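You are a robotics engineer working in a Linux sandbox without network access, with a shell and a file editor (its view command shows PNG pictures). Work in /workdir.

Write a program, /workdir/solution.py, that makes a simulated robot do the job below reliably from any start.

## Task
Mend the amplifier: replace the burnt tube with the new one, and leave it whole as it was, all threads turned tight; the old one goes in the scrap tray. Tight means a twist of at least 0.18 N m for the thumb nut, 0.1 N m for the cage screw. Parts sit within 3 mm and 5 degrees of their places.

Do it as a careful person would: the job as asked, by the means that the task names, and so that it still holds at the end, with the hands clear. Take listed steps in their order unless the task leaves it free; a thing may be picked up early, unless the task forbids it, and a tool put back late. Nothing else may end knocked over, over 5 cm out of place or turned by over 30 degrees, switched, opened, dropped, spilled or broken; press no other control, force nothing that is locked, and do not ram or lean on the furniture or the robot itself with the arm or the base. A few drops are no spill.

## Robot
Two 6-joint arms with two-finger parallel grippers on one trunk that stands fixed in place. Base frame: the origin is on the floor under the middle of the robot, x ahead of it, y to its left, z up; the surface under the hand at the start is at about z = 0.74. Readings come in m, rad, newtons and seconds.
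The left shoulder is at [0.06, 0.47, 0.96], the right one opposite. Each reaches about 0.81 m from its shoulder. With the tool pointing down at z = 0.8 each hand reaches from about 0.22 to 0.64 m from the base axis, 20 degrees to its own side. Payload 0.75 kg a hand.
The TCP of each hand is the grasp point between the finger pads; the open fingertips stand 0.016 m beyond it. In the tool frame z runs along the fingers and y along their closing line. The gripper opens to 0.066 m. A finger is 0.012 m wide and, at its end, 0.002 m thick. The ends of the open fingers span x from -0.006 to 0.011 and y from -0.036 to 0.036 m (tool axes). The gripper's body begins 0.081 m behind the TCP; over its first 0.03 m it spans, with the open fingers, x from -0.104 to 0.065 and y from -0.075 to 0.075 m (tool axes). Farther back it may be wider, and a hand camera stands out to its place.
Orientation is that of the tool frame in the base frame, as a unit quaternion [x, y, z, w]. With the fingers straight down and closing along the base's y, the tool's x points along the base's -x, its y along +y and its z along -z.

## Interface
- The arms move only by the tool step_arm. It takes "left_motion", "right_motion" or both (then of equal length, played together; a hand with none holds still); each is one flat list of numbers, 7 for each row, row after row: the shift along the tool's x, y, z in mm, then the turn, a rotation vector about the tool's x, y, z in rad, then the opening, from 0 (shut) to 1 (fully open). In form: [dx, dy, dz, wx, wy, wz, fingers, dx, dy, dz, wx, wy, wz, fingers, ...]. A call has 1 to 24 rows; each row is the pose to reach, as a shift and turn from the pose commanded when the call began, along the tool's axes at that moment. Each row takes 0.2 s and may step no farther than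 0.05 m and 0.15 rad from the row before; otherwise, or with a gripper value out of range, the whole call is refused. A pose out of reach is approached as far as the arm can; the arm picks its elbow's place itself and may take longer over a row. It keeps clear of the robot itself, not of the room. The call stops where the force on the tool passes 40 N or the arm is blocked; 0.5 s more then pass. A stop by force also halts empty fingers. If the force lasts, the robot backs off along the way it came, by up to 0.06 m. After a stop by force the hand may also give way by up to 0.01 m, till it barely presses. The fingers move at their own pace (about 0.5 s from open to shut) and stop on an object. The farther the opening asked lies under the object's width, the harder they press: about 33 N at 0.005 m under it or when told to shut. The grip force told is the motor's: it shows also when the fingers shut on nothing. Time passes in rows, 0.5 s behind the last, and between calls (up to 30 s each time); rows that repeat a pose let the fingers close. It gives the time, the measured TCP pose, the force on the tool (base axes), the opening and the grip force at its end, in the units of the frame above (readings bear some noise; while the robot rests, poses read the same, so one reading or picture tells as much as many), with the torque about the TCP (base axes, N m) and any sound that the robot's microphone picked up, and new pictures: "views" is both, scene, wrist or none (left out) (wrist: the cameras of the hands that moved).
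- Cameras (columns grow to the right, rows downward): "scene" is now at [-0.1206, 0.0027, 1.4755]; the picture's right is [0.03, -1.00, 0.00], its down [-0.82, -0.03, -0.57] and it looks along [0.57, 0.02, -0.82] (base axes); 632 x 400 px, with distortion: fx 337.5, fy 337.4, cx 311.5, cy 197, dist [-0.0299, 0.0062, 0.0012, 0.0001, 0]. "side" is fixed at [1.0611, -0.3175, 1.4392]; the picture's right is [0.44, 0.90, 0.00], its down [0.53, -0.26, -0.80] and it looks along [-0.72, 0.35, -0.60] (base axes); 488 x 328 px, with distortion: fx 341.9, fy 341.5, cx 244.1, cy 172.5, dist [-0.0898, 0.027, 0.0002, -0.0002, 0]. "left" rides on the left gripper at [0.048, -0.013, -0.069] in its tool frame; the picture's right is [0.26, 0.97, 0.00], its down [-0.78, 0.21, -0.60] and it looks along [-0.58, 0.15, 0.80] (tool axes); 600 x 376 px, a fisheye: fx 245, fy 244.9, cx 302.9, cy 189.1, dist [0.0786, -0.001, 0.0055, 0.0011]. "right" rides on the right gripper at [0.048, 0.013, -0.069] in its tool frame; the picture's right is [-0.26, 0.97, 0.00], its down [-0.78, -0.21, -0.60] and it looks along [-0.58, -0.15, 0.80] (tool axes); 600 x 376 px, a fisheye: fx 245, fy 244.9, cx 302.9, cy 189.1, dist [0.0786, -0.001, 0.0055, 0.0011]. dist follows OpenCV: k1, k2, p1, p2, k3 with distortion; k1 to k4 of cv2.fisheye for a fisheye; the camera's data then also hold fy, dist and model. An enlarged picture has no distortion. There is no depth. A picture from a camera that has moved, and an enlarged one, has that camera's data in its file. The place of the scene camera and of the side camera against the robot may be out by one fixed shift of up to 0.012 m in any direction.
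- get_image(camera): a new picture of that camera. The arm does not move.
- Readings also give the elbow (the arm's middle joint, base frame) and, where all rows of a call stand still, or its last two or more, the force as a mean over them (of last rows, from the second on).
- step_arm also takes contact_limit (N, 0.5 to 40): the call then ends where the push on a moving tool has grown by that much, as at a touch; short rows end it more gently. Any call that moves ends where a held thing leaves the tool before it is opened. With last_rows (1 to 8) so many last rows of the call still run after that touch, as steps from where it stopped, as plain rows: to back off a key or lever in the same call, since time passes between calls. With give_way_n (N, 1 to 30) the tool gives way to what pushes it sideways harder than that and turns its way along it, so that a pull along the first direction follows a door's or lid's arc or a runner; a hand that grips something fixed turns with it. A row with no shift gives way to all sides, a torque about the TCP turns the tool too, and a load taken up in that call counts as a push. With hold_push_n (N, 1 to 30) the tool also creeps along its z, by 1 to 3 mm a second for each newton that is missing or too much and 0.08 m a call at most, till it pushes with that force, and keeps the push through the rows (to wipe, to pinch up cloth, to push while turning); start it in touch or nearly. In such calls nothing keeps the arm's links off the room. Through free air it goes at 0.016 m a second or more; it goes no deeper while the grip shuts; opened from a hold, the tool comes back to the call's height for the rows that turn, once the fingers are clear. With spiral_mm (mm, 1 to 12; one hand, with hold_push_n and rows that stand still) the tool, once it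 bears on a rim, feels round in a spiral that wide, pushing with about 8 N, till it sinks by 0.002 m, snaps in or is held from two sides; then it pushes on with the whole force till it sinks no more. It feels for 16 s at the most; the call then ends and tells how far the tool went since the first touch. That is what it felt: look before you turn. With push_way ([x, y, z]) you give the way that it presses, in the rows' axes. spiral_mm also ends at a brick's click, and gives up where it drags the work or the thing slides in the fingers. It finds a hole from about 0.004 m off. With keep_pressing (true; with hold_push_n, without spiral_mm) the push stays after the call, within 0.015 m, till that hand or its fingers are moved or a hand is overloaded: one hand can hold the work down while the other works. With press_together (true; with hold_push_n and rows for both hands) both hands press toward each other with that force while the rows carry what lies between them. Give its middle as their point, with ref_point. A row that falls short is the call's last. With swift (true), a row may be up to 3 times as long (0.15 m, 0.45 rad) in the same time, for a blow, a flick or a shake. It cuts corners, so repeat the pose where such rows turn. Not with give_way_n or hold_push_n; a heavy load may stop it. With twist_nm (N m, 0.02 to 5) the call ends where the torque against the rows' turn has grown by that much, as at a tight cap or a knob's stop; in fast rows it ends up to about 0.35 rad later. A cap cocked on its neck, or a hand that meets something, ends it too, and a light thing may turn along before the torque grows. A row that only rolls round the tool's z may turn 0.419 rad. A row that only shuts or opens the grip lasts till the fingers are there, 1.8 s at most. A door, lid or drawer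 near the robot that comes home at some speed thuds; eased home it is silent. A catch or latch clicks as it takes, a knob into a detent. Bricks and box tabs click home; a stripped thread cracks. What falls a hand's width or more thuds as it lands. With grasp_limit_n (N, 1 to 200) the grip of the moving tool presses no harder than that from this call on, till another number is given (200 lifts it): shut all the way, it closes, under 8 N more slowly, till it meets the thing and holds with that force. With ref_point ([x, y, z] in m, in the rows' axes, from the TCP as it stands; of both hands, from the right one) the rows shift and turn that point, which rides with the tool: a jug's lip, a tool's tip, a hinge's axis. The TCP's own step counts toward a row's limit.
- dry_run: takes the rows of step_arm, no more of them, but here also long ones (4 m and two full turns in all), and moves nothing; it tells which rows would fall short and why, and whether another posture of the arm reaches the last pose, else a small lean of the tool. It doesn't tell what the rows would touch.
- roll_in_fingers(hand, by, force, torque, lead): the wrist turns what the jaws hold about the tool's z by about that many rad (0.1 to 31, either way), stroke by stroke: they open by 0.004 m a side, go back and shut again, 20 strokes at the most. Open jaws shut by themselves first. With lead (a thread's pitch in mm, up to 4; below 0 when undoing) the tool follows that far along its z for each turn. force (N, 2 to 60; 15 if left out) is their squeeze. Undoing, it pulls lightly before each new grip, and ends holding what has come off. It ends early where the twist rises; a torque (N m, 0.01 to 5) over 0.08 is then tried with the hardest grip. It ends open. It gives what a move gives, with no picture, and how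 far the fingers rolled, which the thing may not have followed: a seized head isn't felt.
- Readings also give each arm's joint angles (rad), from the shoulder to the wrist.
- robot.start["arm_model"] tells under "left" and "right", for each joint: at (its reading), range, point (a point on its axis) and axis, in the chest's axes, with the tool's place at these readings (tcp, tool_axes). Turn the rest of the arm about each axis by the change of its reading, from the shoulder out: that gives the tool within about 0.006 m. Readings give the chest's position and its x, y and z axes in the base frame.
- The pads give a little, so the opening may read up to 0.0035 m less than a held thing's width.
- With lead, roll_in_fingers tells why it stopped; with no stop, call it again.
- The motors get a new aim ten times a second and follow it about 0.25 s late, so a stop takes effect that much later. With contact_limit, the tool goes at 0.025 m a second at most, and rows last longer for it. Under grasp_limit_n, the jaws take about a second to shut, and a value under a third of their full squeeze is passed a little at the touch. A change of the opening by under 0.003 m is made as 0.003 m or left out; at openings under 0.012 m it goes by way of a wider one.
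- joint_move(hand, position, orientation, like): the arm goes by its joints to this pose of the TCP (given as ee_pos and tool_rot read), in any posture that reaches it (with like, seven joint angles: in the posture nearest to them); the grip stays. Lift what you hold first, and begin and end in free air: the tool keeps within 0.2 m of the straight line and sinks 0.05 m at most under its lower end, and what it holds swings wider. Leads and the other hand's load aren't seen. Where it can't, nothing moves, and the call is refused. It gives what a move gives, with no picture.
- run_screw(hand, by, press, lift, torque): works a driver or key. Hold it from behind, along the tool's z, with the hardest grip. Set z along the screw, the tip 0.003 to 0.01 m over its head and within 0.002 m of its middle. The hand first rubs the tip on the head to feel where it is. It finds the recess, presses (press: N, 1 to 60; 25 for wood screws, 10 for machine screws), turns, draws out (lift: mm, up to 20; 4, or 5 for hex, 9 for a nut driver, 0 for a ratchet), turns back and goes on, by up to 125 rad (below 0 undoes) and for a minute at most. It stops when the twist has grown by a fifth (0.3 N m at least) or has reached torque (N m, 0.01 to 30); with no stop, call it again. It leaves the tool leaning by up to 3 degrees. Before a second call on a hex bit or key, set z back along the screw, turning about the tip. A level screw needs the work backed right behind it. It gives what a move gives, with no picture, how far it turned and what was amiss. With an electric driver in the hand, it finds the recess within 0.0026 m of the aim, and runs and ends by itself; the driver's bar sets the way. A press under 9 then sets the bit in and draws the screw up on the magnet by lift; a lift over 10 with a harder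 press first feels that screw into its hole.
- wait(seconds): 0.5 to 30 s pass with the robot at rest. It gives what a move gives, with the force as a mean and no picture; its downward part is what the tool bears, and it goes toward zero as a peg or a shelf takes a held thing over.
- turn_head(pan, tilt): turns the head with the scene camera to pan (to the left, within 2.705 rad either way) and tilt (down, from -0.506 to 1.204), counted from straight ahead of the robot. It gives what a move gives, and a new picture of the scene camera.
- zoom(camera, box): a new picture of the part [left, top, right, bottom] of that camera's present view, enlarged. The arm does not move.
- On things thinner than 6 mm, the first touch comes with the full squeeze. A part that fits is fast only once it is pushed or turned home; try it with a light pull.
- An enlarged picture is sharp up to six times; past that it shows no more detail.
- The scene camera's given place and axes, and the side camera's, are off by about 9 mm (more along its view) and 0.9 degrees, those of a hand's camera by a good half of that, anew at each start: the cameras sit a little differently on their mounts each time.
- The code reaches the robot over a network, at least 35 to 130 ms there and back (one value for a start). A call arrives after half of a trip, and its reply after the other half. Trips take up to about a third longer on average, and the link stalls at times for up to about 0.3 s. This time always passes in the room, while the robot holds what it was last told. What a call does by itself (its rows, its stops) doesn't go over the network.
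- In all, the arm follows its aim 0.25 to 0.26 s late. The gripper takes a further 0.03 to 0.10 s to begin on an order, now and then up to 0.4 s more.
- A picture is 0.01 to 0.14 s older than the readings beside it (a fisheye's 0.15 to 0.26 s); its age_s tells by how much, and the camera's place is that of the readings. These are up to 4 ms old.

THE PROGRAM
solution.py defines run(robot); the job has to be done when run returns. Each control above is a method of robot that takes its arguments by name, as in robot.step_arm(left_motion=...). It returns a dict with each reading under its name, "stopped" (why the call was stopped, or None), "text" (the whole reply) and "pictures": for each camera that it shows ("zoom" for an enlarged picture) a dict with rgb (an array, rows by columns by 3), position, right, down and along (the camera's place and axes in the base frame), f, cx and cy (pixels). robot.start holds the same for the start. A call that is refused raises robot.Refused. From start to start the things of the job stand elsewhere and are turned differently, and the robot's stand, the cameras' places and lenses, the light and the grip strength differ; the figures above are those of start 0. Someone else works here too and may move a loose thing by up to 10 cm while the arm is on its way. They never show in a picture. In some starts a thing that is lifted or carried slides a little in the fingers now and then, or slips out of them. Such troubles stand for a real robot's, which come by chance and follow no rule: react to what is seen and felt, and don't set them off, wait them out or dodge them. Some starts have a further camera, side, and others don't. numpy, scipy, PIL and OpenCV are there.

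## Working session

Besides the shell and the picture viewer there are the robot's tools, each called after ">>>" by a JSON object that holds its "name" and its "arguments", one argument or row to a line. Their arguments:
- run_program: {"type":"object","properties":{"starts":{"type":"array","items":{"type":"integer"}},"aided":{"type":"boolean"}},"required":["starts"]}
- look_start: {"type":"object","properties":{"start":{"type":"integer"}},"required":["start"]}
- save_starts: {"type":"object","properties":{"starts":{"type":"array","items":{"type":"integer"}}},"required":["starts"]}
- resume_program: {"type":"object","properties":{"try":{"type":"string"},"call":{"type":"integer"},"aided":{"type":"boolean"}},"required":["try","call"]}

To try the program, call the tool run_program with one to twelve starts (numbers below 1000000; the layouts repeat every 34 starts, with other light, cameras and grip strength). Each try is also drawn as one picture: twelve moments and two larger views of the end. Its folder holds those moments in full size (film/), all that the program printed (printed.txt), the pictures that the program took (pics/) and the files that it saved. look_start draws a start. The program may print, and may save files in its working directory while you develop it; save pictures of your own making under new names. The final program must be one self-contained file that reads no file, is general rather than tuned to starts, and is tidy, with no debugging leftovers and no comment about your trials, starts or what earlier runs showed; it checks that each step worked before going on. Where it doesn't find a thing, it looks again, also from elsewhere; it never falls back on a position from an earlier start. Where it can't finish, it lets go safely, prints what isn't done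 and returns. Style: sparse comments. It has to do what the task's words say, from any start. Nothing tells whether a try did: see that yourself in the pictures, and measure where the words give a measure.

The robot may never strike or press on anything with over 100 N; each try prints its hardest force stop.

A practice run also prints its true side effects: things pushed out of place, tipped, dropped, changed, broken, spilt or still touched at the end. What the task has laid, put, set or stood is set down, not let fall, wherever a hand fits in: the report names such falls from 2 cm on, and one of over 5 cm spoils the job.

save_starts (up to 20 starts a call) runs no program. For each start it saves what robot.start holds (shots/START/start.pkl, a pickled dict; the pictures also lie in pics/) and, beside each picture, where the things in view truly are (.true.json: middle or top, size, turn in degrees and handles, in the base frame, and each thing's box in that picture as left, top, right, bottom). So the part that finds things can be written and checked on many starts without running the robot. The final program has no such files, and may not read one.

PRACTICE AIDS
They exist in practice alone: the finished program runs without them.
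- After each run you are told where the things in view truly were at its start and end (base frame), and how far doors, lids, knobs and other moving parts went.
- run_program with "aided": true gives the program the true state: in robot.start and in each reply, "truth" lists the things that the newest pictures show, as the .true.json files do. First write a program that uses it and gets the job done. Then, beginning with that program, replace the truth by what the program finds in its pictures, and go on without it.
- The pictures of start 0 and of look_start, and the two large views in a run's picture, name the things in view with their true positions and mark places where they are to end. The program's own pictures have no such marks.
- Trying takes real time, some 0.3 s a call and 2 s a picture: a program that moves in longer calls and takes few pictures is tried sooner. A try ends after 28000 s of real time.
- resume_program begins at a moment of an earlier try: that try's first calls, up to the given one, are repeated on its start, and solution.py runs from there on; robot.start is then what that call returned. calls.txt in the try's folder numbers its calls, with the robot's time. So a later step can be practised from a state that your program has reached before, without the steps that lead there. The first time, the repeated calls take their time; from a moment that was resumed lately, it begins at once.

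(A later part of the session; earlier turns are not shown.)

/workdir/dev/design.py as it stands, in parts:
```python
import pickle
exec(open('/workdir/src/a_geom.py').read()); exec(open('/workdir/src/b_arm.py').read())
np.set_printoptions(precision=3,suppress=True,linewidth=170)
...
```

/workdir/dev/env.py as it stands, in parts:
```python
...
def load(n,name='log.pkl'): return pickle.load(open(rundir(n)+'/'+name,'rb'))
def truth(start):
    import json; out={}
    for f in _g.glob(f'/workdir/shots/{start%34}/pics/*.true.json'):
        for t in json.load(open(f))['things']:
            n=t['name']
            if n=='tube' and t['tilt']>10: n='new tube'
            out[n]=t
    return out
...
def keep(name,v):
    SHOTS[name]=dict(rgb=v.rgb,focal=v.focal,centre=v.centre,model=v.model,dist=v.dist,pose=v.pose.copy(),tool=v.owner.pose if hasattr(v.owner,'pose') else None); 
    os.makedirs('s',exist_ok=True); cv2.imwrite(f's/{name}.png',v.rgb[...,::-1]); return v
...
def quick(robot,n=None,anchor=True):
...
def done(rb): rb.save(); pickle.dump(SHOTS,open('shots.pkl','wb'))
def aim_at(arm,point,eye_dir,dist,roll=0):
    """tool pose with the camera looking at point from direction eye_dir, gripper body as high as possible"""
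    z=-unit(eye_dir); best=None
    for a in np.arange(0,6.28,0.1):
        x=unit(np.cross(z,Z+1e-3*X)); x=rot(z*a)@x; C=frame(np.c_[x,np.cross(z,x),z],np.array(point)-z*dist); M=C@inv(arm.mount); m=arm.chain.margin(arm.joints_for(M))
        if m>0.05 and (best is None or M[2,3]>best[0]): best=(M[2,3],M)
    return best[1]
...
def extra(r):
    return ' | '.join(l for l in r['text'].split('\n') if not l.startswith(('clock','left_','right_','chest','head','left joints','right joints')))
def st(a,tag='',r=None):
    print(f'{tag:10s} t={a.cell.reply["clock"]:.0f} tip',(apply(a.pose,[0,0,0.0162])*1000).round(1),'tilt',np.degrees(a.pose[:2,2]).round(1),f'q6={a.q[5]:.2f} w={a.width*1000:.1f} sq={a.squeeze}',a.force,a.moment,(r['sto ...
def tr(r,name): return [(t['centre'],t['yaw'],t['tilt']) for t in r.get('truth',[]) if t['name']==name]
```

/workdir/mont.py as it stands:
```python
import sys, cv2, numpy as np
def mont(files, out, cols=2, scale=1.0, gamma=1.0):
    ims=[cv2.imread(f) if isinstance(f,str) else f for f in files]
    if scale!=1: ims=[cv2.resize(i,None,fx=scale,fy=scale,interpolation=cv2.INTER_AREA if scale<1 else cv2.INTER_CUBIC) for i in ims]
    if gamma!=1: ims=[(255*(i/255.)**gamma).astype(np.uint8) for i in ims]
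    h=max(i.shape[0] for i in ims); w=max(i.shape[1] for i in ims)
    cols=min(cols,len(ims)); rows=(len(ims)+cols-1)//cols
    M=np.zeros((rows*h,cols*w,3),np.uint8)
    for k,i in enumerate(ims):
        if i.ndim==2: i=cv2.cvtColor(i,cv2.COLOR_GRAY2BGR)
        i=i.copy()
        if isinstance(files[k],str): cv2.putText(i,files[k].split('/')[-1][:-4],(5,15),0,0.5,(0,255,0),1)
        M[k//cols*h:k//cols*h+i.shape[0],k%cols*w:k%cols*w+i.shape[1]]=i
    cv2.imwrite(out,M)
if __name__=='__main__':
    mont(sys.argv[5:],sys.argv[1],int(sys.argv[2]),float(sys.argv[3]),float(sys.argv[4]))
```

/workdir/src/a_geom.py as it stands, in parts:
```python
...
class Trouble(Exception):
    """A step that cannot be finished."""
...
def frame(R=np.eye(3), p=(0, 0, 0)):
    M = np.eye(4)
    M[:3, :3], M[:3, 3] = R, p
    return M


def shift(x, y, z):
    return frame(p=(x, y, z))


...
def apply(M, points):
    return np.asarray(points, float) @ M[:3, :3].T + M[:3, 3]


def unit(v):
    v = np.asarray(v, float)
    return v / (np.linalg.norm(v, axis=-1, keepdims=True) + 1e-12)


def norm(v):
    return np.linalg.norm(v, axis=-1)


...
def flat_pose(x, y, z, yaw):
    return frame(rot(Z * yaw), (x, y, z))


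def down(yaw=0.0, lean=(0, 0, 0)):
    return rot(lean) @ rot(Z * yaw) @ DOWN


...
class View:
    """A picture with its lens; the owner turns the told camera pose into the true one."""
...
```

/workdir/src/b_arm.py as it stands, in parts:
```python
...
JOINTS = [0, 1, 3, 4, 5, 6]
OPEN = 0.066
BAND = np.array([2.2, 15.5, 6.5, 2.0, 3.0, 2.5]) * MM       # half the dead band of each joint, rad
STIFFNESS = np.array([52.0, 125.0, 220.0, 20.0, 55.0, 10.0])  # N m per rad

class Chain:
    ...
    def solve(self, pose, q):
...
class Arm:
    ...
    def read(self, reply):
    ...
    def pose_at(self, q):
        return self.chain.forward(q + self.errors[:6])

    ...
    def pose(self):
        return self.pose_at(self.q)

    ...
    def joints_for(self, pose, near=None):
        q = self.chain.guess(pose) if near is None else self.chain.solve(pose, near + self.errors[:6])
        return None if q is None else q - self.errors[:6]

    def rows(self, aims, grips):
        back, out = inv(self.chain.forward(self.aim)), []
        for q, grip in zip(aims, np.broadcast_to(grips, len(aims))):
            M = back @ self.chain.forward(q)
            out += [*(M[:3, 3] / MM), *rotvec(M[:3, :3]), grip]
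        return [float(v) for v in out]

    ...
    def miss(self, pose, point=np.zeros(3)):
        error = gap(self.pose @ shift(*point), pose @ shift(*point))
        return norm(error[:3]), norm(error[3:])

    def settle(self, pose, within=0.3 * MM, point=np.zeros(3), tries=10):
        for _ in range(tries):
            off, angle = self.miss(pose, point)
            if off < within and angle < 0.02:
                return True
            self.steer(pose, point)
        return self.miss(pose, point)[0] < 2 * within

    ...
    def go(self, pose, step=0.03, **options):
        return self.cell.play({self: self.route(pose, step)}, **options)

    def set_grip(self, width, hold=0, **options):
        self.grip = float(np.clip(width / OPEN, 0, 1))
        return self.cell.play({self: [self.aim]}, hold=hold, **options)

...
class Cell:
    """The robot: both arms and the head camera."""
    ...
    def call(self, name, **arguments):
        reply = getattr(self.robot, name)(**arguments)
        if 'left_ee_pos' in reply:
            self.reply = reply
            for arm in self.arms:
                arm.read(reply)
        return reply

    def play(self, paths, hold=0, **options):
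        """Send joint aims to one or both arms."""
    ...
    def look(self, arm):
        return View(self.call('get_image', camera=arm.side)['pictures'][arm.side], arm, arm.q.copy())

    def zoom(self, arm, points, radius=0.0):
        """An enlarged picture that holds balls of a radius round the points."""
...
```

View /workdir/v/a.png

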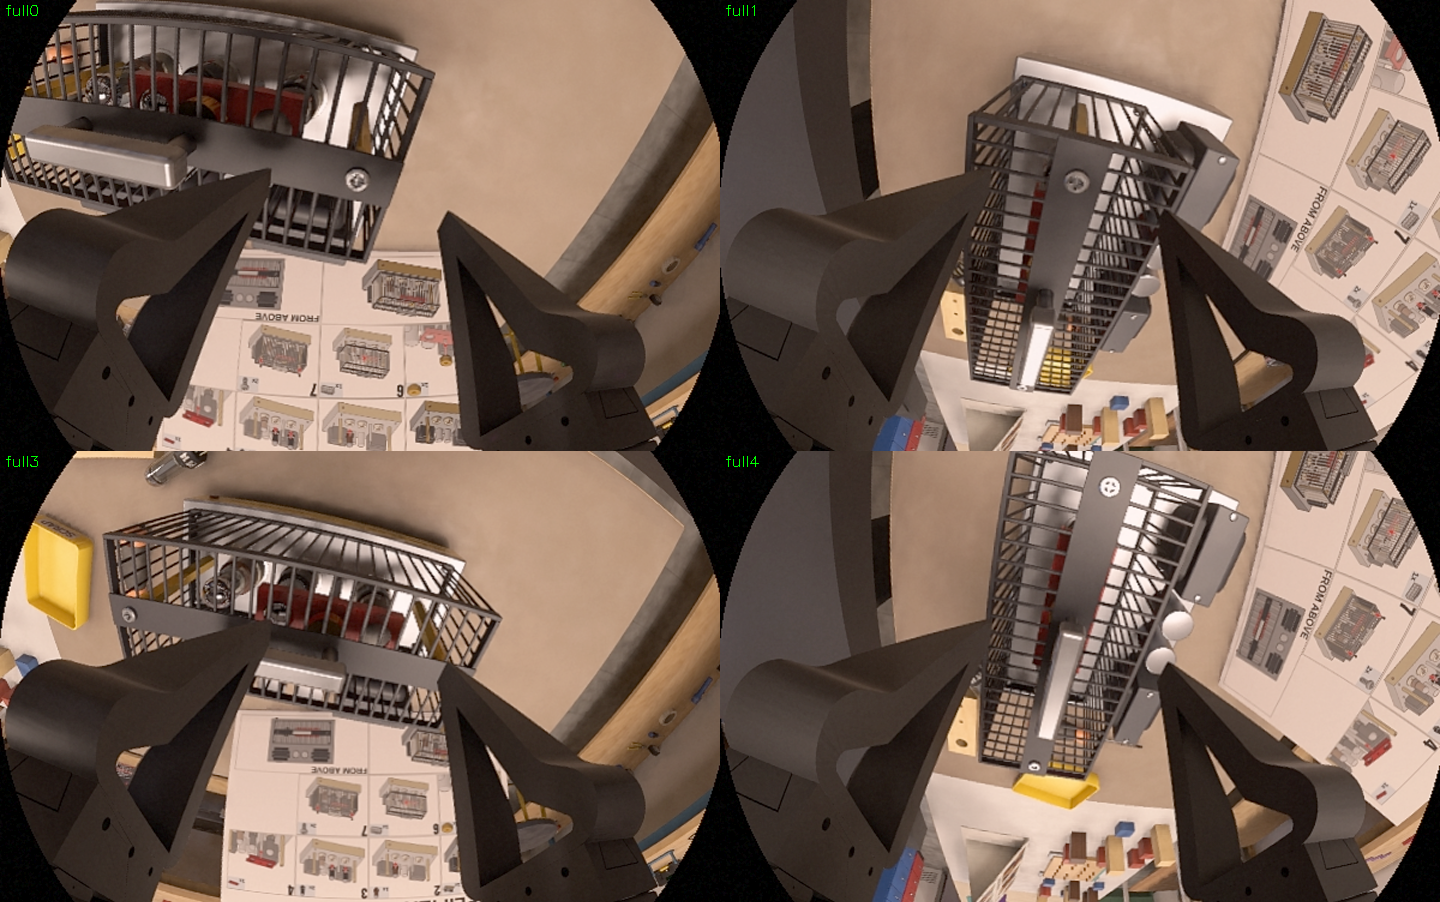

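```bash
cd /workdir; python - <<'EOF'
s=open('src/b_arm.py').read()
s=s.replace('''    def rows(self, aims, grips):''','''    def lean_for(self, point, depth=TIP, bend=0.28):
        """The least lean from upright with which the tool, at a depth along it, gets to a point."""
        away = np.cross(-Z, unit((point - self.chain.points[1]) * [1, 1, 0]))
        low, high = -0.01, 1.0
        for lean in [0.0] + [None] * 9:
            lean = (low + high) / 2 if lean is None else lean
            q = self.joints_for(frame(down(0, away * lean), point) @ shift(0, 0, -depth))
            if q is not None and q[2] - self.chain.straight > bend:
                if lean == 0:
                    return away * 0
                high = lean
            else:
                low = lean
        return away * high

    def rolled(self, pose, roll):
        """The pose turned about its z so that the last joint stands at roll."""
        q = self.joints_for(pose)
        if q is None:
            raise Trouble(f'the {self.side} hand cannot reach {pose[:3, 3].round(3)}')
        return self.pose_at(np.r_[q[:5], roll])

    def roll(self, to, step=0.41, **options):
        turns = np.linspace(self.aim[5], to, int(np.ceil(abs(to - self.aim[5]) / step + 1e-9)) + 1)[1:]
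        return self.cell.play({self: [np.r_[self.aim[:5], t] for t in turns]}, **options)

    def rows(self, aims, grips):''')
s=s.replace("OPEN = 0.066\n","OPEN = 0.066\nTIP = 0.0162\n")
open('src/b_arm.py','w').write(s)
EOF
cat > solution.py <<'EOF'
exec(open('/workdir/dev/env.py').read())
P=np.array([0.0,0.0,0.0162])
def at(arm,S,h,q6=None):
    p=S+Z*h; lean=arm.lean_for(p); return arm.rolled(frame(down(0,lean),p+Z*norm(lean)*0.008)@shift(*-P),arm.q[5] if q6 is None else q6)
def undo(cell,A,S):
    A.grip=0.02/OPEN
    A.go(at(A,S,0.05,-2.9))
    A.go(at(A,S,0.008)); A.settle(at(A,S,0.008),0.6*MM,P,4)
    for i in range(7):
        A.settle(at(A,S,0.0005),0.8*MM,P,4); st(A,'at')
        r=A.set_grip(0); r=roll(A,2.9,0.415); st(A,'turned',r); print(i,tr(r,'cage screw'))
        A.set_grip(0.02)
        if i<6: roll(A,-2.9,0.415)
    A.go(at(A,S,0.07))
def run(robot):
    rb,cell=quick(robot); L,R=cell.arms
    try:
        undo(cell,R,np.array([0.4085,0.002,0.9205]))
        R.go(aim_at(R,[0.409,0.05,0.88],[-0.3,-0.8,0.5],0.3))
        H=np.array([0.4085,0.11,0.944]); L.grip=0.04/OPEN
        L.go(frame(down(-np.pi/2),H+Z*0.05)); keep('h0',cell.look(L)); L.go(frame(down(-np.pi/2),H)); L.settle(frame(down(-np.pi/2),H),0.6*MM); st(L,'at handle'); keep('h1',cell.look(L))
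        keep('r0',cell.look(R))
    finally: done(rb)
EOF
python - <<'EOF'
exec(open('/workdir/dev/env.py').read())
class RB: pass
rb=RB(); rb.start=pickle.load(open('shots/0/start.pkl','rb')); cell=Cell(rb); L,R=cell.arms
for n in range(34):
    t=truth(n)['tube cage']; A=flat_pose(*t['centre'][:2],0,np.radians(t['yaw']))
    f=lambda a,u,z: round(np.degrees(norm(a.lean_for(apply(A,[u,0,z])))),1)
    print(n,t['centre'],t['yaw'],'rscrew',f(L,0.108,0.921),f(R,0.108,0.921),'handle',f(L,0,0.928),f(L,0,1.07),'| R',f(R,0,0.928),f(R,0,1.07),'nut',f(L,-0.024,0.91),'tube',f(L,-0.06,0.90))
print(L.chain.points)
EOF
```

```text
0 [0.409, 0.11, 0.873] -90.0 rscrew 2.8 3.7 handle 0.0 0.0 | R 27.3 41.3 nut 0.0 tube 0.0
1 [0.359, -0.04, 0.873] -90.0 rscrew 29.3 0.0 handle 5.4 21.3 | R 0.0 5.3 nut 0.0 tube 0.0
2 [0.409, 0.01, 0.873] -90.0 rscrew 24.1 0.0 handle 1.7 18.1 | R 5.9 21.8 nut 0.0 tube 0.0
3 [0.359, 0.06, 0.873] -90.0 rscrew 6.5 0.0 handle 0.0 1.0 | R 9.8 25.3 nut 0.0 tube 0.0
4 [0.353, 0.155, 0.873] -45.0 rscrew 0.0 22.7 handle 0.0 0.0 | R 30.8 44.7 nut 0.0 tube 0.0
5 [0.359, 0.06, 0.873] -90.0 rscrew 6.5 0.0 handle 0.0 1.0 | R 9.8 25.3 nut 0.0 tube 0.0
6 [0.359, 0.06, 0.873] -90.0 rscrew 6.5 0.0 handle 0.0 1.0 | R 9.8 25.3 nut 0.0 tube 0.0
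7 [0.359, -0.04, 0.873] -90.0 rscrew 29.3 0.0 handle 5.4 21.3 | R 0.0 5.3 nut 0.0 tube 0.0
8 [0.409, 0.11, 0.873] -90.0 rscrew 2.8 3.7 handle 0.0 0.0 | R 27.3 41.3 nut 0.0 tube 0.0
9 [0.409, 0.01, 0.873] -90.0 rscrew 24.1 0.0 handle 1.7 18.1 | R 5.9 21.8 nut 0.0 tube 0.0
10 [0.359, -0.04, 0.873] -90.0 rscrew 29.3 0.0 handle 5.4 21.3 | R 0.0 5.3 nut 0.0 tube 0.0
11 [0.409, -0.04, 0.873] -90.0 rscrew 35.6 0.0 handle 12.2 27.4 | R 0.0 12.6 nut 5.7 tube 0.0
12 [0.409, 0.01, 0.873] -90.0 rscrew 24.1 0.0 handle 1.7 18.1 | R 5.9 21.8 nut 0.0 tube 0.0
13 [0.359, 0.06, 0.873] -90.0 rscrew 6.5 0.0 handle 0.0 1.0 | R 9.8 25.3 nut 0.0 tube 0.0
14 [0.459, 0.06, 0.873] -90.0 rscrew 20.8 2.0 handle 0.3 16.9 | R 23.8 38.0 nut 0.0 tube 0.0
15 [0.459, 0.11, 0.873] -90.0 rscrew 10.9 11.6 handle 0.0 8.6 | R 34.5 48.1 nut 0.0 tube 0.0
16 [0.359, 0.06, 0.873] -90.0 rscrew 6.5 0.0 handle 0.0 1.0 | R 9.8 25.3 nut 0.0 tube 0.0
17 [0.409, 0.01, 0.873] -90.0 rscrew 24.1 0.0 handle 1.7 18.1 | R 5.9 21.8 nut 0.0 tube 0.0
18 [0.359, -0.04, 0.873] -90.0 rscrew 29.3 0.0 handle 5.4 21.3 | R 0.0 5.3 nut 0.0 tube 0.0
19 [0.409, 0.01, 0.873] -90.0 rscrew 24.1 0.0 handle 1.7 18.1 | R 5.9 21.8 nut 0.0 tube 0.0
20 [0.359, 0.06, 0.873] -90.0 rscrew 6.5 0.0 handle 0.0 1.0 | R 9.8 25.3 nut 0.0 tube 0.0
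21 [0.359, 0.06, 0.873] -90.0 rscrew 6.5 0.0 handle 0.0 1.0 | R 9.8 25.3 nut 0.0 tube 0.0
22 [0.359, 0.06, 0.873] -90.0 rscrew 6.5 0.0 handle 0.0 1.0 | R 9.8 25.3 nut 0.0 tube 0.0
23 [0.409, 0.01, 0.873] -90.0 rscrew 24.1 0.0 handle 1.7 18.1 | R 5.9 21.8 nut 0.0 tube 0.0
24 [0.359, 0.06, 0.873] -90.0 rscrew 6.5 0.0 handle 0.0 1.0 | R 9.8 25.3 nut 0.0 tube 0.0
25 [0.409, 0.11, 0.873] -90.0 rscrew 2.8 3.7 handle 0.0 0.0 | R 27.3 41.3 nut 0.0 tube 0.0
26 [0.359, 0.06, 0.873] -90.0 rscrew 6.5 0.0 handle 0.0 1.0 | R 9.8 25.3 nut 0.0 tube 0.0
27 [0.359, 0.06, 0.873] -90.0 rscrew 6.5 0.0 handle 0.0 1.0 | R 9.8 25.3 nut 0.0 tube 0.0
28 [0.359, 0.06, 0.873] -90.0 rscrew 6.5 0.0 handle 0.0 1.0 | R 9.8 25.3 nut 0.0 tube 0.0
29 [0.359, -0.04, 0.873] -90.0 rscrew 29.3 0.0 handle 5.4 21.3 | R 0.0 5.3 nut 0.0 tube 0.0
30 [0.359, 0.06, 0.873] -90.0 rscrew 6.5 0.0 handle 0.0 1.0 | R 9.8 25.3 nut 0.0 tube 0.0
31 [0.353, 0.155, 0.873] -45.0 rscrew 0.0 22.7 handle 0.0 0.0 | R 30.8 44.7 nut 0.0 tube 0.0
32 [0.359, 0.06, 0.873] -90.0 rscrew 6.5 0.0 handle 0.0 1.0 | R 9.8 25.3 nut 0.0 tube 0.0
33 [0.409, 0.11, 0.873] -90.0 rscrew 2.8 3.7 handle 0.0 0.0 | R 27.3 41.3 nut 0.0 tube 0.0
[[0.06   0.4699 0.912 ]
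 [0.06   0.4699 0.96  ]
 [0.1207 0.3972 1.2508]
 [0.2489 0.2438 1.2538]
 [0.3131 0.167  1.2553]
 [0.3122 0.168  1.1506]]
```

>>> {"name": "resume_program", "arguments": {
  "try": "014_start0",
  "call": 60,
  "aided": true
}}

```text
start 0: the program ran to its end; ended at 205 s after 82 calls; force stops 3, the hardest at 40 N; side effects: none; picture: runs/015_start0/film.png
truly, at the start (base frame, m): tube retainer bar middle [0.409, 0.134, 0.879], turned -90.0 degrees; tube cage middle [0.409, 0.11, 0.873], turned -90.0 degrees; rectifier tube middle [0.409, 0.044, 0.838], turned -90.0 degrees; tube middle [0.409, 0.098, 0.842], turned -90.0 degrees; tube middle [0.317, -0.064, 0.755], turned 11.0 degrees; thumb nut middle [0.409, 0.134, 0.893], turned -90.0 degrees; cage screw middle [0.409, 0.218, 0.916], turned -90.0 degrees; cage screw middle [0.409, 0.002, 0.916], turned -90.0 degrees; burnt tube middle [0.409, 0.17, 0.842], turned -90.0 degrees; scrap top [0.47, -0.274, 0.744], turned -108.0 degrees; tube power amplifier middle [0.445, 0.11, 0.829], turned -90.0 degrees; cross screwdriver middle [0.497, -0.129, 0.755], turned -6.0 degrees; scrap tray middle [0.47, -0.274, 0.756], turned -108.0 degrees
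truly, at the end (base frame, m): tube retainer bar middle [0.409, 0.134, 0.879], turned -90.0 degrees; tube cage middle [0.409, 0.11, 0.873], turned -90.0 degrees; rectifier tube middle [0.409, 0.044, 0.838], turned -90.0 degrees; tube middle [0.409, 0.098, 0.842], turned -90.0 degrees; tube middle [0.317, -0.064, 0.755], turned 11.0 degrees; thumb nut middle [0.409, 0.134, 0.893], turned -90.0 degrees; cage screw middle [0.409, 0.218, 0.922], turned 57.0 degrees; cage screw middle [0.409, 0.002, 0.916], turned -102.0 degrees; burnt tube middle [0.409, 0.17, 0.842], turned -90.0 degrees; scrap top [0.47, -0.274, 0.744], turned -108.0 degrees; tube power amplifier middle [0.445, 0.11, 0.829], turned -90.0 degrees; cross screwdriver middle [0.497, -0.129, 0.755], turned -6.0 degrees; scrap tray middle [0.47, -0.274, 0.756], turned -108.0 degrees; leaflet middle [0.702, 0.244, 0.873], turned -76.0 degrees

at         t=118 tip [410.    1.9 920.1] tilt [2.2 3.4] q6=-3.06 w=20.0 sq=0.7 [17.2 22.2 10.7] [-0.44  0.03  0.02]  
turned     t=122 tip [414.9  -2.4 920.4] tilt [2.4 3.3] q6=-1.64 w=0.0 sq=25.9 [-12.9 -16.4  -5.1] [ 0.26 -0.23 -0.06] stopped in row 6 (right hand): the held thing left the tool; the commanded pose is now the measured one stopped in row 6 (right hand): the held thing left the tool; the commanded pose is now the measured one
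1 [([0.409, 0.218, 0.922], 57.0, 0), ([0.409, 0.002, 0.916], -102.0, 0)]
at         t=128 tip [412.7  -0.5 920.4] tilt [3.  2.4] q6=-3.06 w=20.8 sq=2.1 [0.6 7.5 1.4] [ 0.35  0.07 -0.06]  
turned     t=131 tip [422.8  -9.2 921.2] tilt [3.8 1.6] q6=-1.47 w=0.0 sq=25.5 [13.2 16.4  5.4] [-0.32  0.14 -0.07] stopped in row 5 (right hand): the held thing left the tool; the commanded pose is now the measured one stopped in row 5 (right hand): the held thing left the tool; the commanded pose is now the measured one
2 [([0.409, 0.218, 0.922], 57.0, 0), ([0.409, 0.002, 0.916], -102.0, 0)]
at         t=137 tip [431.3  -9.3 944.8] tilt [6.  2.3] q6=-3.06 w=20.0 sq=0.2 [-12.1 -13.   -1.6] [ 0.35 -0.12 -0.01]  
turned     t=142 tip [432.3 -11.9 930.8] tilt [5.  1.2] q6=2.85 w=0.0 sq=25.4 [-1.8 -0.9 -1.6] [-0.07 -0.07 -0.03]  
3 [([0.409, 0.218, 0.922], 57.0, 0), ([0.409, 0.002, 0.916], -102.0, 0)]
at         t=151 tip [410.7   7.7 939.2] tilt [3.  4.5] q6=-2.92 w=20.0 sq=0.0 [-11.4 -15.8  -2.6] [ 0.02 -0.12 -0.01]  
turned     t=156 tip [409.5   9.8 934.4] tilt [2.9 4.5] q6=2.87 w=0.0 sq=26.3 [ -9.3 -12.9  -3. ] [ 0.29 -0.15  0.03]  stops so far: 1, the hardest at 40 N
4 [([0.409, 0.218, 0.922], 57.0, 0), ([0.409, 0.002, 0.916], -102.0, 0)]
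at         t=166 tip [414.2  11.2 924.9] tilt [2.9 4.2] q6=-2.92 w=20.0 sq=0.2 [-3.9 -5.1  1.4] [-0.13 -0.05  0.01]  
turned     t=170 tip [413.7  12.3 923.6] tilt [3.  4.4] q6=2.87 w=0.0 sq=26.1 [ -7.1 -10.4  -2.4] [ 0.19 -0.28 -0.05]  stops so far: 2, the hardest at 40 N
5 [([0.409, 0.218, 0.922], 57.0, 0), ([0.409, 0.002, 0.916], -102.0, 0)]
at         t=181 tip [420.   12.6 935.5] tilt [4.5 5.6] q6=-2.89 w=20.0 sq=0.0 [ -7.8 -10.2   0.2] [ 0.22 -0.3  -0.03]  
turned     t=185 tip [418.8  12.9 929.4] tilt [4.  5.3] q6=2.88 w=0.0 sq=25.7 [3.6 3.9 1.9] [-0.34  0.13  0.04]  stops so far: 3, the hardest at 40 N
6 [([0.409, 0.218, 0.922], 57.0, 0), ([0.409, 0.002, 0.916], -102.0, 0)]
at handle  t=205 tip [408.  109.6 925.7] tilt [ 0.2 -0.3] q6=-0.77 w=39.6 sq=0.0 [ 4.1 -4.9  1.4] [0.25 0.07 0.03]
```

```bash
cd /workdir; tail -1 runs/015_start0/calls.txt;  python mont.py v/a.png 2 1.2 0.7 runs/015_start0/s/{h0,h1,r0}.png
```

```text
142 205.5 s get_image
```

```bash
cd /workdir; head -4 runs/015_start0/printed.txt | cut -c1-300; python - <<'EOF'
exec(open('/workdir/dev/env.py').read())
log=load(15)
for i,(n,k,r) in enumerate(log[:30]):
    if 'right_ee_pos' in r: print(i,n,len(k.get('right_motion',[]))//7,r['clock'],r['right_ee_pos'],r['right_joint angles'],r['right_ft_force'],extra(r)[:230] if 'text' in r else '')
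EOF
```

```text
at         t=110 tip [408.6   1.9 920. ] tilt [2.2 3.1] q6=-2.90 w=20.0 sq=0.1 [7.1 8.3 3.4] [0.02 0.02 0.  ]  
turned     t=112 tip [413.1  -4.6 924.5] tilt [2.6 2.4] q6=-0.79 w=0.0 sq=25.8 [-16.4 -21.1  -5.8] [ 0.31 -0.07  0.01] stopped in row 7 (right hand): the held thing left the tool; the commanded pose is now the measured one stopped in row 7 (right hand): the held thing left the tool; the commanded po
0 [([0.409, 0.218, 0.922], 57.0, 0), ([0.409, 0.002, 0.916], -100.0, 0)]
at         t=118 tip [410.    1.9 920.1] tilt [2.2 3.4] q6=-3.06 w=20.0 sq=0.7 [17.2 22.2 10.7] [-0.44  0.03  0.02]  
0 start 0 91.8 [0.2946, -0.2493, 1.0555] [0.707, -0.124, 0.0, 1.73, 0.077, 1.536, 0.274] [1.1, 1.7, -0.9] 
1 joint_move 0 92.6 [0.2946, -0.2493, 1.0556] [0.707, -0.124, 0.0, 1.73, 0.077, 1.536, 0.274] [0.5, 1.4, -0.6] 
2 joint_move 0 93.3 [0.2946, -0.2493, 1.0556] [0.707, -0.124, 0.0, 1.73, 0.077, 1.536, 0.274] [0.9, 1.5, 0.2] 
3 step_arm 24 98.8 [0.3742, -0.0771, 1.0099] [0.869, 0.449, 0.0, 1.108, 0.07, 1.491, -1.951] [-12.0, -14.9, -5.4] 
4 step_arm 10 101.7 [0.4073, -0.0034, 0.9907] [0.906, 0.853, 0.0, 0.463, 0.073, 1.695, -2.901] [5.4, 5.8, 4.9] 
5 step_arm 2 102.8 [0.4069, -0.0022, 0.9494] [0.906, 0.901, 0.0, 0.508, 0.077, 1.662, -2.901] [-16.5, -20.8, -5.8] 
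6 step_arm 1 103.7 [0.4077, -0.0017, 0.9463] [0.906, 0.92, 0.0, 0.48, 0.079, 1.677, -2.901] [-5.7, -6.0, 2.9] 
7 step_arm 2 104.7 [0.4093, -0.0023, 0.9585] [0.906, 0.918, 0.0, 0.442, 0.07, 1.702, -2.901] [0.1, -1.7, 1.8] 
8 step_arm 1 105.5 [0.408, -0.0031, 0.9407] [0.906, 0.923, 0.0, 0.492, 0.072, 1.674, -2.901] [4.3, 4.2, 0.8] 
9 step_arm 1 106.4 [0.4078, -0.002, 0.9456] [0.906, 0.923, 0.0, 0.476, 0.075, 1.681, -2.901] [12.2, 17.3, 4.1] 
10 step_arm 1 107.2 [0.4074, -0.0027, 0.9407] [0.906, 0.92, 0.0, 0.501, 0.075, 1.665, -2.902] [-12.8, -16.4, -5.1] 
11 step_arm 1 108.0 [0.4077, -0.0024, 0.9415] [0.906, 0.92, 0.0, 0.497, 0.075, 1.667, -2.902] [-13.9, -17.8, -4.8] 
12 step_arm 1 108.8 [0.4081, -0.0021, 0.9441] [0.906, 0.932, 0.0, 0.468, 0.075, 1.686, -2.902] [-17.5, -21.7, -4.6] 
13 step_arm 1 109.7 [0.4083, -0.002, 0.9379] [0.906, 0.927, 0.0, 0.497, 0.075, 1.663, -2.902] [7.1, 8.3, 3.4] 
14 step_arm 1 110.6 [0.4081, -0.0019, 0.9381] [0.906, 0.925, 0.0, 0.497, 0.073, 1.663, -2.902] [-0.7, -0.2, 0.3] 
15 step_arm 14 112.5 [0.4126, -0.0084, 0.9422] [0.897, 0.922, 0.0, 0.492, 0.061, 1.681, -0.787] [-16.4, -21.1, -5.8] stopped in row 7 (right hand): the held thing left the tool; the commanded pose is now the measured one
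16 step_arm 1 113.5 [0.4126, -0.0083, 0.94] [0.897, 0.923, 0.0, 0.496, 0.061, 1.677, -0.801] [8.7, 11.6, 4.6] 
17 step_arm 14 115.3 [0.4099, -0.0065, 0.9405] [0.902, 0.92, 0.0, 0.499, 0.065, 1.676, -3.056] [-16.1, -18.2, -5.2] right hand out of reach, approached as far as the arm can: row 6 (row 6: joint 6 at its end (1 is at the shoulder); short by 0.001 m and 0.227 rad)
18 step_arm 3 116.2 [0.4111, -0.0063, 0.946] [0.902, 0.923, 0.0, 0.476, 0.061, 1.688, -3.06] [-19.7, -23.5, -5.3] right hand out of reach, approached as far as the arm can: row 2 (row 2: joint 6 at its end (1 is at the shoulder); short by 0.001 m and 0.087 rad)
19 step_arm 1 117.0 [0.4083, -0.0038, 0.938] [0.906, 0.927, 0.0, 0.496, 0.066, 1.67, -3.06] [14.9, 17.8, 9.8] 
20 step_arm 1 117.8 [0.4102, -0.0024, 0.9445] [0.904, 0.923, 0.0, 0.482, 0.072, 1.67, -3.06] [1.3, 1.9, -0.2] 
21 step_arm 1 118.5 [0.4098, -0.0021, 0.938] [0.902, 0.923, 0.0, 0.504, 0.079, 1.655, -3.061] [17.2, 22.2, 10.7] 
22 step_arm 1 119.9 [0.4077, -0.002, 0.9399] [0.904, 0.92, 0.0, 0.503, 0.08, 1.662, -3.06] [-12.7, -16.5, -0.8] 
23 step_arm 15 121.5 [0.4146, -0.0063, 0.9383] [0.894, 0.92, 0.0, 0.51, 0.073, 1.653, -1.641] [-12.9, -16.4, -5.1] stopped in row 6 (right hand): the held thing left the tool; the commanded pose is now the measured one
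24 step_arm 1 122.4 [0.4147, -0.0062, 0.944] [0.894, 0.92, 0.0, 0.49, 0.073, 1.667, -1.646] [5.5, 6.3, 5.4] 
25 step_arm 14 123.9 [0.4151, -0.006, 0.9423] [0.894, 0.92, 0.0, 0.496, 0.073, 1.662, -3.054] [5.6, 5.2, 5.1] right hand out of reach, approached as far as the arm can: row 4 (row 4: joint 6 at its end (1 is at the shoulder); short by 0.001 m and 0.244 rad)
26 step_arm 3 125.1 [0.4128, -0.0038, 0.9462] [0.901, 0.935, 0.0, 0.452, 0.068, 1.689, -3.058] [-16.9, -23.1, -4.5] right hand out of reach, approached as far as the arm can: row 2 (row 2: joint 6 at its end (1 is at the shoulder); short by 0.004 m and 0.087 rad)
27 step_arm 1 125.9 [0.4102, -0.0024, 0.9377] [0.904, 0.944, 0.0, 0.461, 0.07, 1.684, -3.058] [16.1, 19.0, 12.2] 
28 step_arm 2 126.8 [0.4073, 0.0012, 0.9474] [0.909, 0.956, 0.0, 0.407, 0.077, 1.717, -3.054] [3.0, 1.8, 1.9] 
29 step_arm 3 128.1 [0.4122, -0.0043, 0.938] [0.904, 0.935, 0.0, 0.476, 0.056, 1.674, -3.06] [0.6, 7.5, 1.4] 
```

```bash
cd /workdir; python - <<'EOF'
exec(open('/workdir/dev/env.py').read())
log=load(15)
class RB: pass
rb=RB(); rb.start=pickle.load(open('shots/0/start.pkl','rb')); cell=Cell(rb); L,R=cell.arms
R.errors=pickle.load(open('dev/cal/0.pkl','rb'))[1]; print(R.errors, R.chain.straight)
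k=log[2][1]; A=frame(Rotation.from_quat(k['orientation']).as_matrix(),k['position']); aim=np.array(k['like'])[JOINTS]
for i,(n,k,r) in enumerate(log[:15]):
    if i<3: continue
    rows=np.array(k['right_motion']).reshape(-1,7)
    for row in rows: B=A@frame(rot(row[3:6]),row[:3]*MM); aim=R.chain.solve(B,aim)
    A=B; R.read(r); print(i,'aim',aim,'q',R.q,'d',((aim-R.q-R.sag(R.q))*1000).round(1), (A[:3,3]*1000).round(1))
EOF
```

```text
[ 0.0287 -0.0015  0.0074 -0.0736 -0.0175 -0.0364 -0.0061  0.001  -0.0069  0.0037  0.0048  0.003 ] 0.19581239223356517
3 aim [ 0.8716  0.4491  1.0891  0.0712  1.4933 -1.9587] q [ 0.8689  0.4502  1.1071  0.0696  1.4901 -1.9514] d [  2.8  21.3 -11.8   1.7   3.5  -7.3] [ 374.5  -74.  1016.2]
4 aim [ 0.9083  0.8421  0.4533  0.0764  1.6937 -2.9025] q [ 0.9061  0.8532  0.4625  0.0736  1.6942 -2.9012] d [ 2.2 16.4 -3.1  2.8 -0.  -1.3] [ 406.3   -1.8 1000.1]
5 aim [ 0.9083  0.9068  0.4784  0.0764  1.6748 -2.9023] q [ 0.9067  0.901   0.5078  0.0768  1.6616 -2.9004] d [  1.6  33.8 -23.3  -0.5  13.4  -2. ] [407.2  -0.5 954.9]
6 aim [ 0.9048  0.9248  0.4516  0.0732  1.6907 -2.9023] q [ 0.9058  0.9207  0.4801  0.0781  1.6772 -2.9013] d [ -1.   32.2 -22.4  -5.   13.7  -1. ] [409.7  -1.7 952.4]
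7 aim [ 0.9075  0.8988  0.4491  0.0694  1.6933 -2.9023] q [ 0.9059  0.919   0.4421  0.0698  1.7016 -2.9007] d [ 1.6  7.9 13.  -0.4 -8.  -1.7] [409.   -1.3 968.3]
8 aim [ 0.9077  0.8971  0.4879  0.0755  1.6692 -2.9023] q [ 0.9064  0.924   0.4916  0.0706  1.6729 -2.9005] d [ 1.3  1.2  2.4  4.9 -3.5 -1.8] [407.5  -0.9 957.7]
9 aim [ 0.9048  0.8971  0.4611  0.0793  1.6859 -2.9023] q [ 0.9063  0.9238  0.476   0.0755  1.6805 -2.9012] d [-1.4  1.4 -8.8  3.8  5.6 -1.1] [408.6  -1.2 965.8]
10 aim [ 0.9048  0.8971  0.4947  0.0732  1.6623 -2.9023] q [ 0.9063  0.9194  0.501   0.0747  1.6655 -2.902 ] d [-1.5  5.8 -0.3 -1.6 -3.1 -0.3] [409.5  -1.9 955.7]
11 aim [ 0.9048  0.9152  0.467   0.0732  1.6798 -2.9023] q [ 0.9062  0.9202  0.4969  0.0747  1.6674 -2.902 ] d [ -1.4  23.1 -23.8  -1.6  12.6  -0.4] [409.8  -1.6 953.4]
12 aim [ 0.9048  0.9291  0.447   0.0732  1.6907 -2.9023] q [ 0.9059  0.9309  0.4673  0.0752  1.6855 -2.9017] d [ -1.   26.3 -14.3  -2.    5.3  -0.6] [410.1  -1.2 951.3]
13 aim [ 0.9075  0.9089  0.4809  0.0723  1.672  -2.9023] q [ 0.9058  0.9265  0.4967  0.0747  1.6628 -2.9014] d [ 1.7 10.6 -9.7 -2.4  9.3 -0.9] [408.4  -1.1 952.9]
14 aim [ 0.9075  0.9089  0.4809  0.0723  1.672  -2.9023] q [ 0.9065  0.9258  0.4972  0.0738  1.6628 -2.9021] d [  1.   11.3 -10.3  -1.5   9.4  -0.2] [408.4  -1.1 952.9]
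```

```bash
cd /workdir; sed -n 72,76p runs/015_start0/calls.txt; cat > solution.py <<'EOF'
exec(open('/workdir/dev/env.py').read())
def run(robot):
    rb,cell=quick(robot,anchor=False); L,R=cell.arms
    def z(name):
        r=cell.call('zoom',camera='right',box=[240,90,360,210]); v=keep(name,View(r['pictures']['zoom'],R,R.q.copy())); print(tr(r,'cage screw')[-1])
    try:
        st(R,'now'); z('a')
        r=R.set_grip(0,hold=2); st(R,'shut',r); z('b')
        for i in range(6):
            r=roll(R,R.aim[5]+0.3); st(R,'roll',r); z(f'c{i}')
    finally: done(rb)
EOF
```

```text
72 108.8 s step_arm
73 109.7 s step_arm
74 110.6 s step_arm
75 112.5 s step_arm
76 113.5 s step_arm
```

>>> {"name": "resume_program", "arguments": {
  "try": "015_start0",
  "call": 73,
  "aided": true
}}

```text
start 0: the program ran to its end; ended at 117 s after 15 calls; force stops 0; side effects: pa cage is still touched; pa screw1 is still touched; picture: runs/016_start0/film.png
truly, at the start (base frame, m): tube retainer bar middle [0.409, 0.134, 0.879], turned -90.0 degrees; tube cage middle [0.409, 0.11, 0.873], turned -90.0 degrees; rectifier tube middle [0.409, 0.044, 0.838], turned -90.0 degrees; tube middle [0.409, 0.098, 0.842], turned -90.0 degrees; tube middle [0.317, -0.064, 0.755], turned 11.0 degrees; thumb nut middle [0.409, 0.134, 0.893], turned -90.0 degrees; cage screw middle [0.409, 0.218, 0.916], turned -90.0 degrees; cage screw middle [0.409, 0.002, 0.916], turned -90.0 degrees; burnt tube middle [0.409, 0.17, 0.842], turned -90.0 degrees; scrap top [0.47, -0.274, 0.744], turned -108.0 degrees; tube power amplifier middle [0.445, 0.11, 0.829], turned -90.0 degrees; cross screwdriver middle [0.497, -0.129, 0.755], turned -6.0 degrees; scrap tray middle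 [0.47, -0.274, 0.756], turned -108.0 degrees
truly, at the end (base frame, m): tube retainer bar middle [0.409, 0.134, 0.879], turned -90.0 degrees; tube cage middle [0.409, 0.11, 0.873], turned -90.0 degrees; rectifier tube middle [0.409, 0.044, 0.838], turned -90.0 degrees; tube middle [0.409, 0.098, 0.842], turned -90.0 degrees; tube middle [0.317, -0.064, 0.755], turned 11.0 degrees; thumb nut middle [0.409, 0.134, 0.893], turned -90.0 degrees; cage screw middle [0.409, 0.218, 0.922], turned 57.0 degrees; cage screw middle [0.409, 0.002, 0.916], turned -41.0 degrees; burnt tube middle [0.409, 0.17, 0.842], turned -90.0 degrees; scrap top [0.47, -0.274, 0.744], turned -108.0 degrees; tube power amplifier middle [0.445, 0.11, 0.829], turned -90.0 degrees; cross screwdriver middle [0.497, -0.129, 0.755], turned -6.0 degrees; scrap tray middle [0.47, -0.274, 0.756], turned -108.0 degrees; leaflet middle [0.702, 0.244, 0.873], turned -76.0 degrees
now        t=110 tip [408.4   2.1 920.2] tilt [2.2 3.1] q6=-2.90 w=20.0 sq=0.1 [6.8 9.2 2.7] [ 0.01 -0.02  0.01]  
([0.409, 0.002, 0.916], -90.0, 0)
shut       t=111 tip [408.2   2.2 920.4] tilt [2.3 3.1] q6=-2.90 w=9.6 sq=33.5 [-0.9 -0.8  0.2] [ 0.28 -0.01  0.04]  
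([0.409, 0.002, 0.916], -90.0, 0)
roll       t=112 tip [408.6   1.9 920.3] tilt [2.3 3.1] q6=-2.62 w=9.6 sq=32.7 [-7.3 -8.3  0.9] [ 0.34 -0.21  0.12]  
([0.409, 0.002, 0.916], -95.0, 0)
roll       t=113 tip [408.6   1.4 920.4] tilt [2.3 3. ] q6=-2.32 w=9.6 sq=33.2 [13.1 14.7  7.9] [ 0.03 -0.11  0.19]  
([0.409, 0.002, 0.916], -97.0, 0)
roll       t=114 tip [409.2   1.1 920.8] tilt [2.4 2.9] q6=-2.02 w=9.2 sq=33.3 [18.  19.7 10.8] [-0.31  0.2   0.18]  
([0.409, 0.002, 0.916], -98.0, 0)
roll       t=115 tip [410.3  -0.1 921. ] tilt [2.4 2.7] q6=-1.71 w=8.4 sq=32.8 [13.6 16.3 11.1] [-0.53  0.12 -0.02]  
([0.409, 0.002, 0.916], -98.0, 0)
roll       t=116 tip [410.8  -2.  921. ] tilt [2.5 2.5] q6=-1.41 w=7.2 sq=32.9 [-18.8 -27.   -3.4] [ 0.3  -0.06 -0.06]  
([0.409, 0.002, 0.916], -98.0, 0)
roll       t=117 tip [414.4  -3.4 920.1] tilt [2.7 2.5] q6=-1.10 w=0.0 sq=25.7 [12.  16.5  7.3] [-0.32  0.    0.01] stopped in row 1 (right hand): the held thing left the tool; the commanded pose is now the measured one stopped in row 1 (right hand): the held thing left the tool; the commanded pose is now the measured one
([0.409, 0.002, 0.916], -41.0, 0)
```

```bash
cd /workdir; python mont.py v/a.png 4 0.6 0.7 runs/016_start0/s/*.png
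```

```text
(no output)
```

View /workdir/v/a.png

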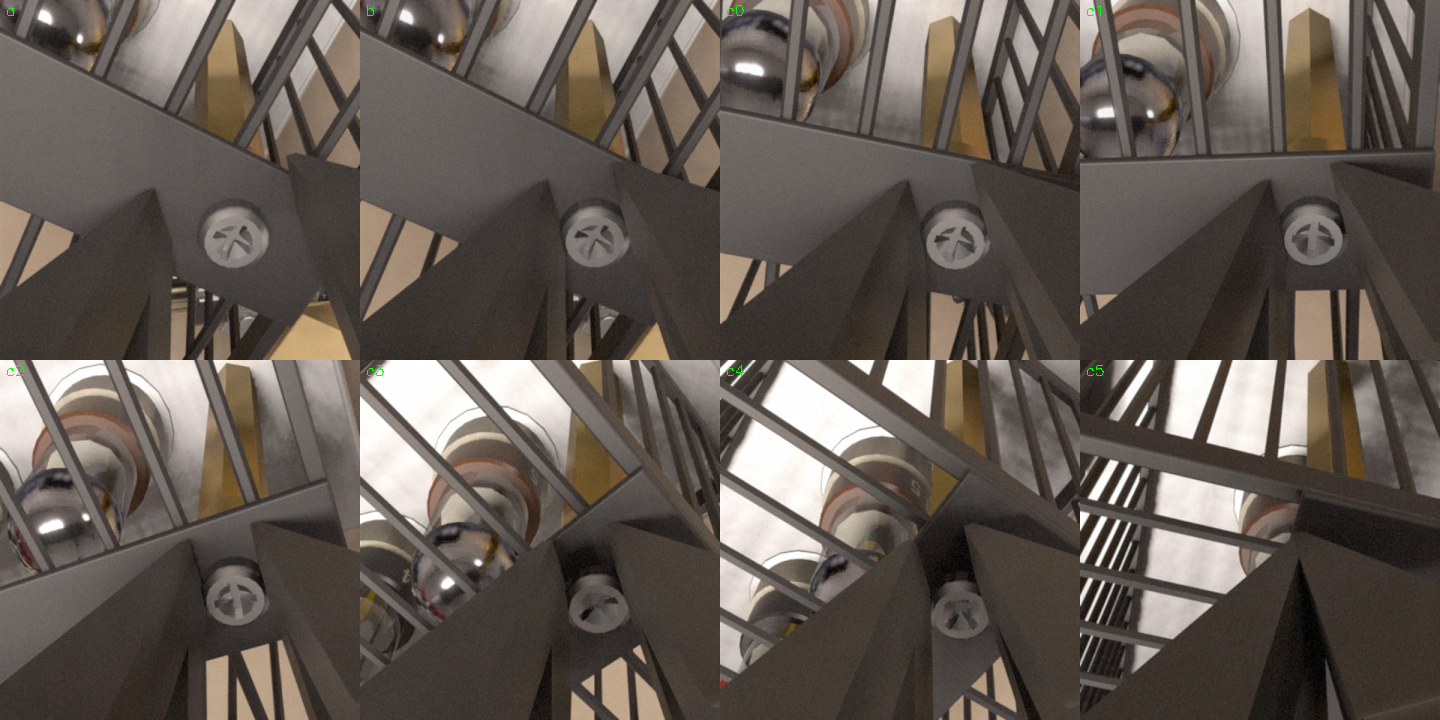

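```bash
cd /workdir; cat > solution.py <<'EOF'
exec(open('/workdir/dev/env.py').read())
P=np.array([0.0,0.0,0.0162])
def at(arm,S,h,q6=None):
    p=S+Z*h; lean=arm.lean_for(p); return arm.rolled(frame(down(0,lean),p+Z*norm(lean)*0.008)@shift(*-P),arm.q[5] if q6 is None else q6)
def undo(cell,A,S):
    A.grip=0.02/OPEN
    for i in range(7):
        roll(A,2.9,0.415)
        if A.miss(at(A,S,0.0005),P)[0]>0.0015: A.settle(at(A,S,0.0005),1.2*MM,P,4)
        st(A,'at')
        r=A.set_grip(0); r=roll(A,-2.9,0.415); st(A,'turned',r); print(i,tr(r,'cage screw'))
        A.set_grip(0.02)
    A.go(at(A,S,0.07))
def run(robot):
    rb,cell=quick(robot,anchor=False); L,R=cell.arms
    R.aim=np.array([0.9075,0.9089,0.4809,0.0723,1.672,-2.9023])
    try:
        undo(cell,R,np.array([0.4085,0.002,0.9205]))
        R.go(aim_at(R,[0.409,0.05,0.88],[-0.3,-0.8,0.5],0.3))
        H=np.array([0.4085,0.11,0.944]); L.grip=0.04/OPEN
        L.go(frame(down(-np.pi/2),H+Z*0.05)); keep('h0',cell.look(L)); L.go(frame(down(-np.pi/2),H)); L.settle(frame(down(-np.pi/2),H),0.6*MM); st(L,'at handle'); keep('h1',cell.look(L))
        keep('r0',cell.look(R))
        r=L.set_grip(0,hold=1); st(L,'grip',r)
        for k,h in enumerate((0.01,0.03,0.15)):
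            r=L.go(frame(down(-np.pi/2),H+Z*h),0.01); st(L,f'up{h}',r); v=cell.call('get_image',camera='right'); keep(f'r{k+1}',View(v['pictures']['right'],R,R.q.copy())); print(tr(v,'cage screw'),tr(v,'tube cage'))
        keep('rz',cell.zoom(R,[0.409,0.002,0.92+0.145],0.03)); keep('rz2',cell.zoom(R,[0.409,0.002,0.80+0.145],0.08)); keep('h2',cell.look(L))
    finally: done(rb)
EOF
```

```text
(no output)
```

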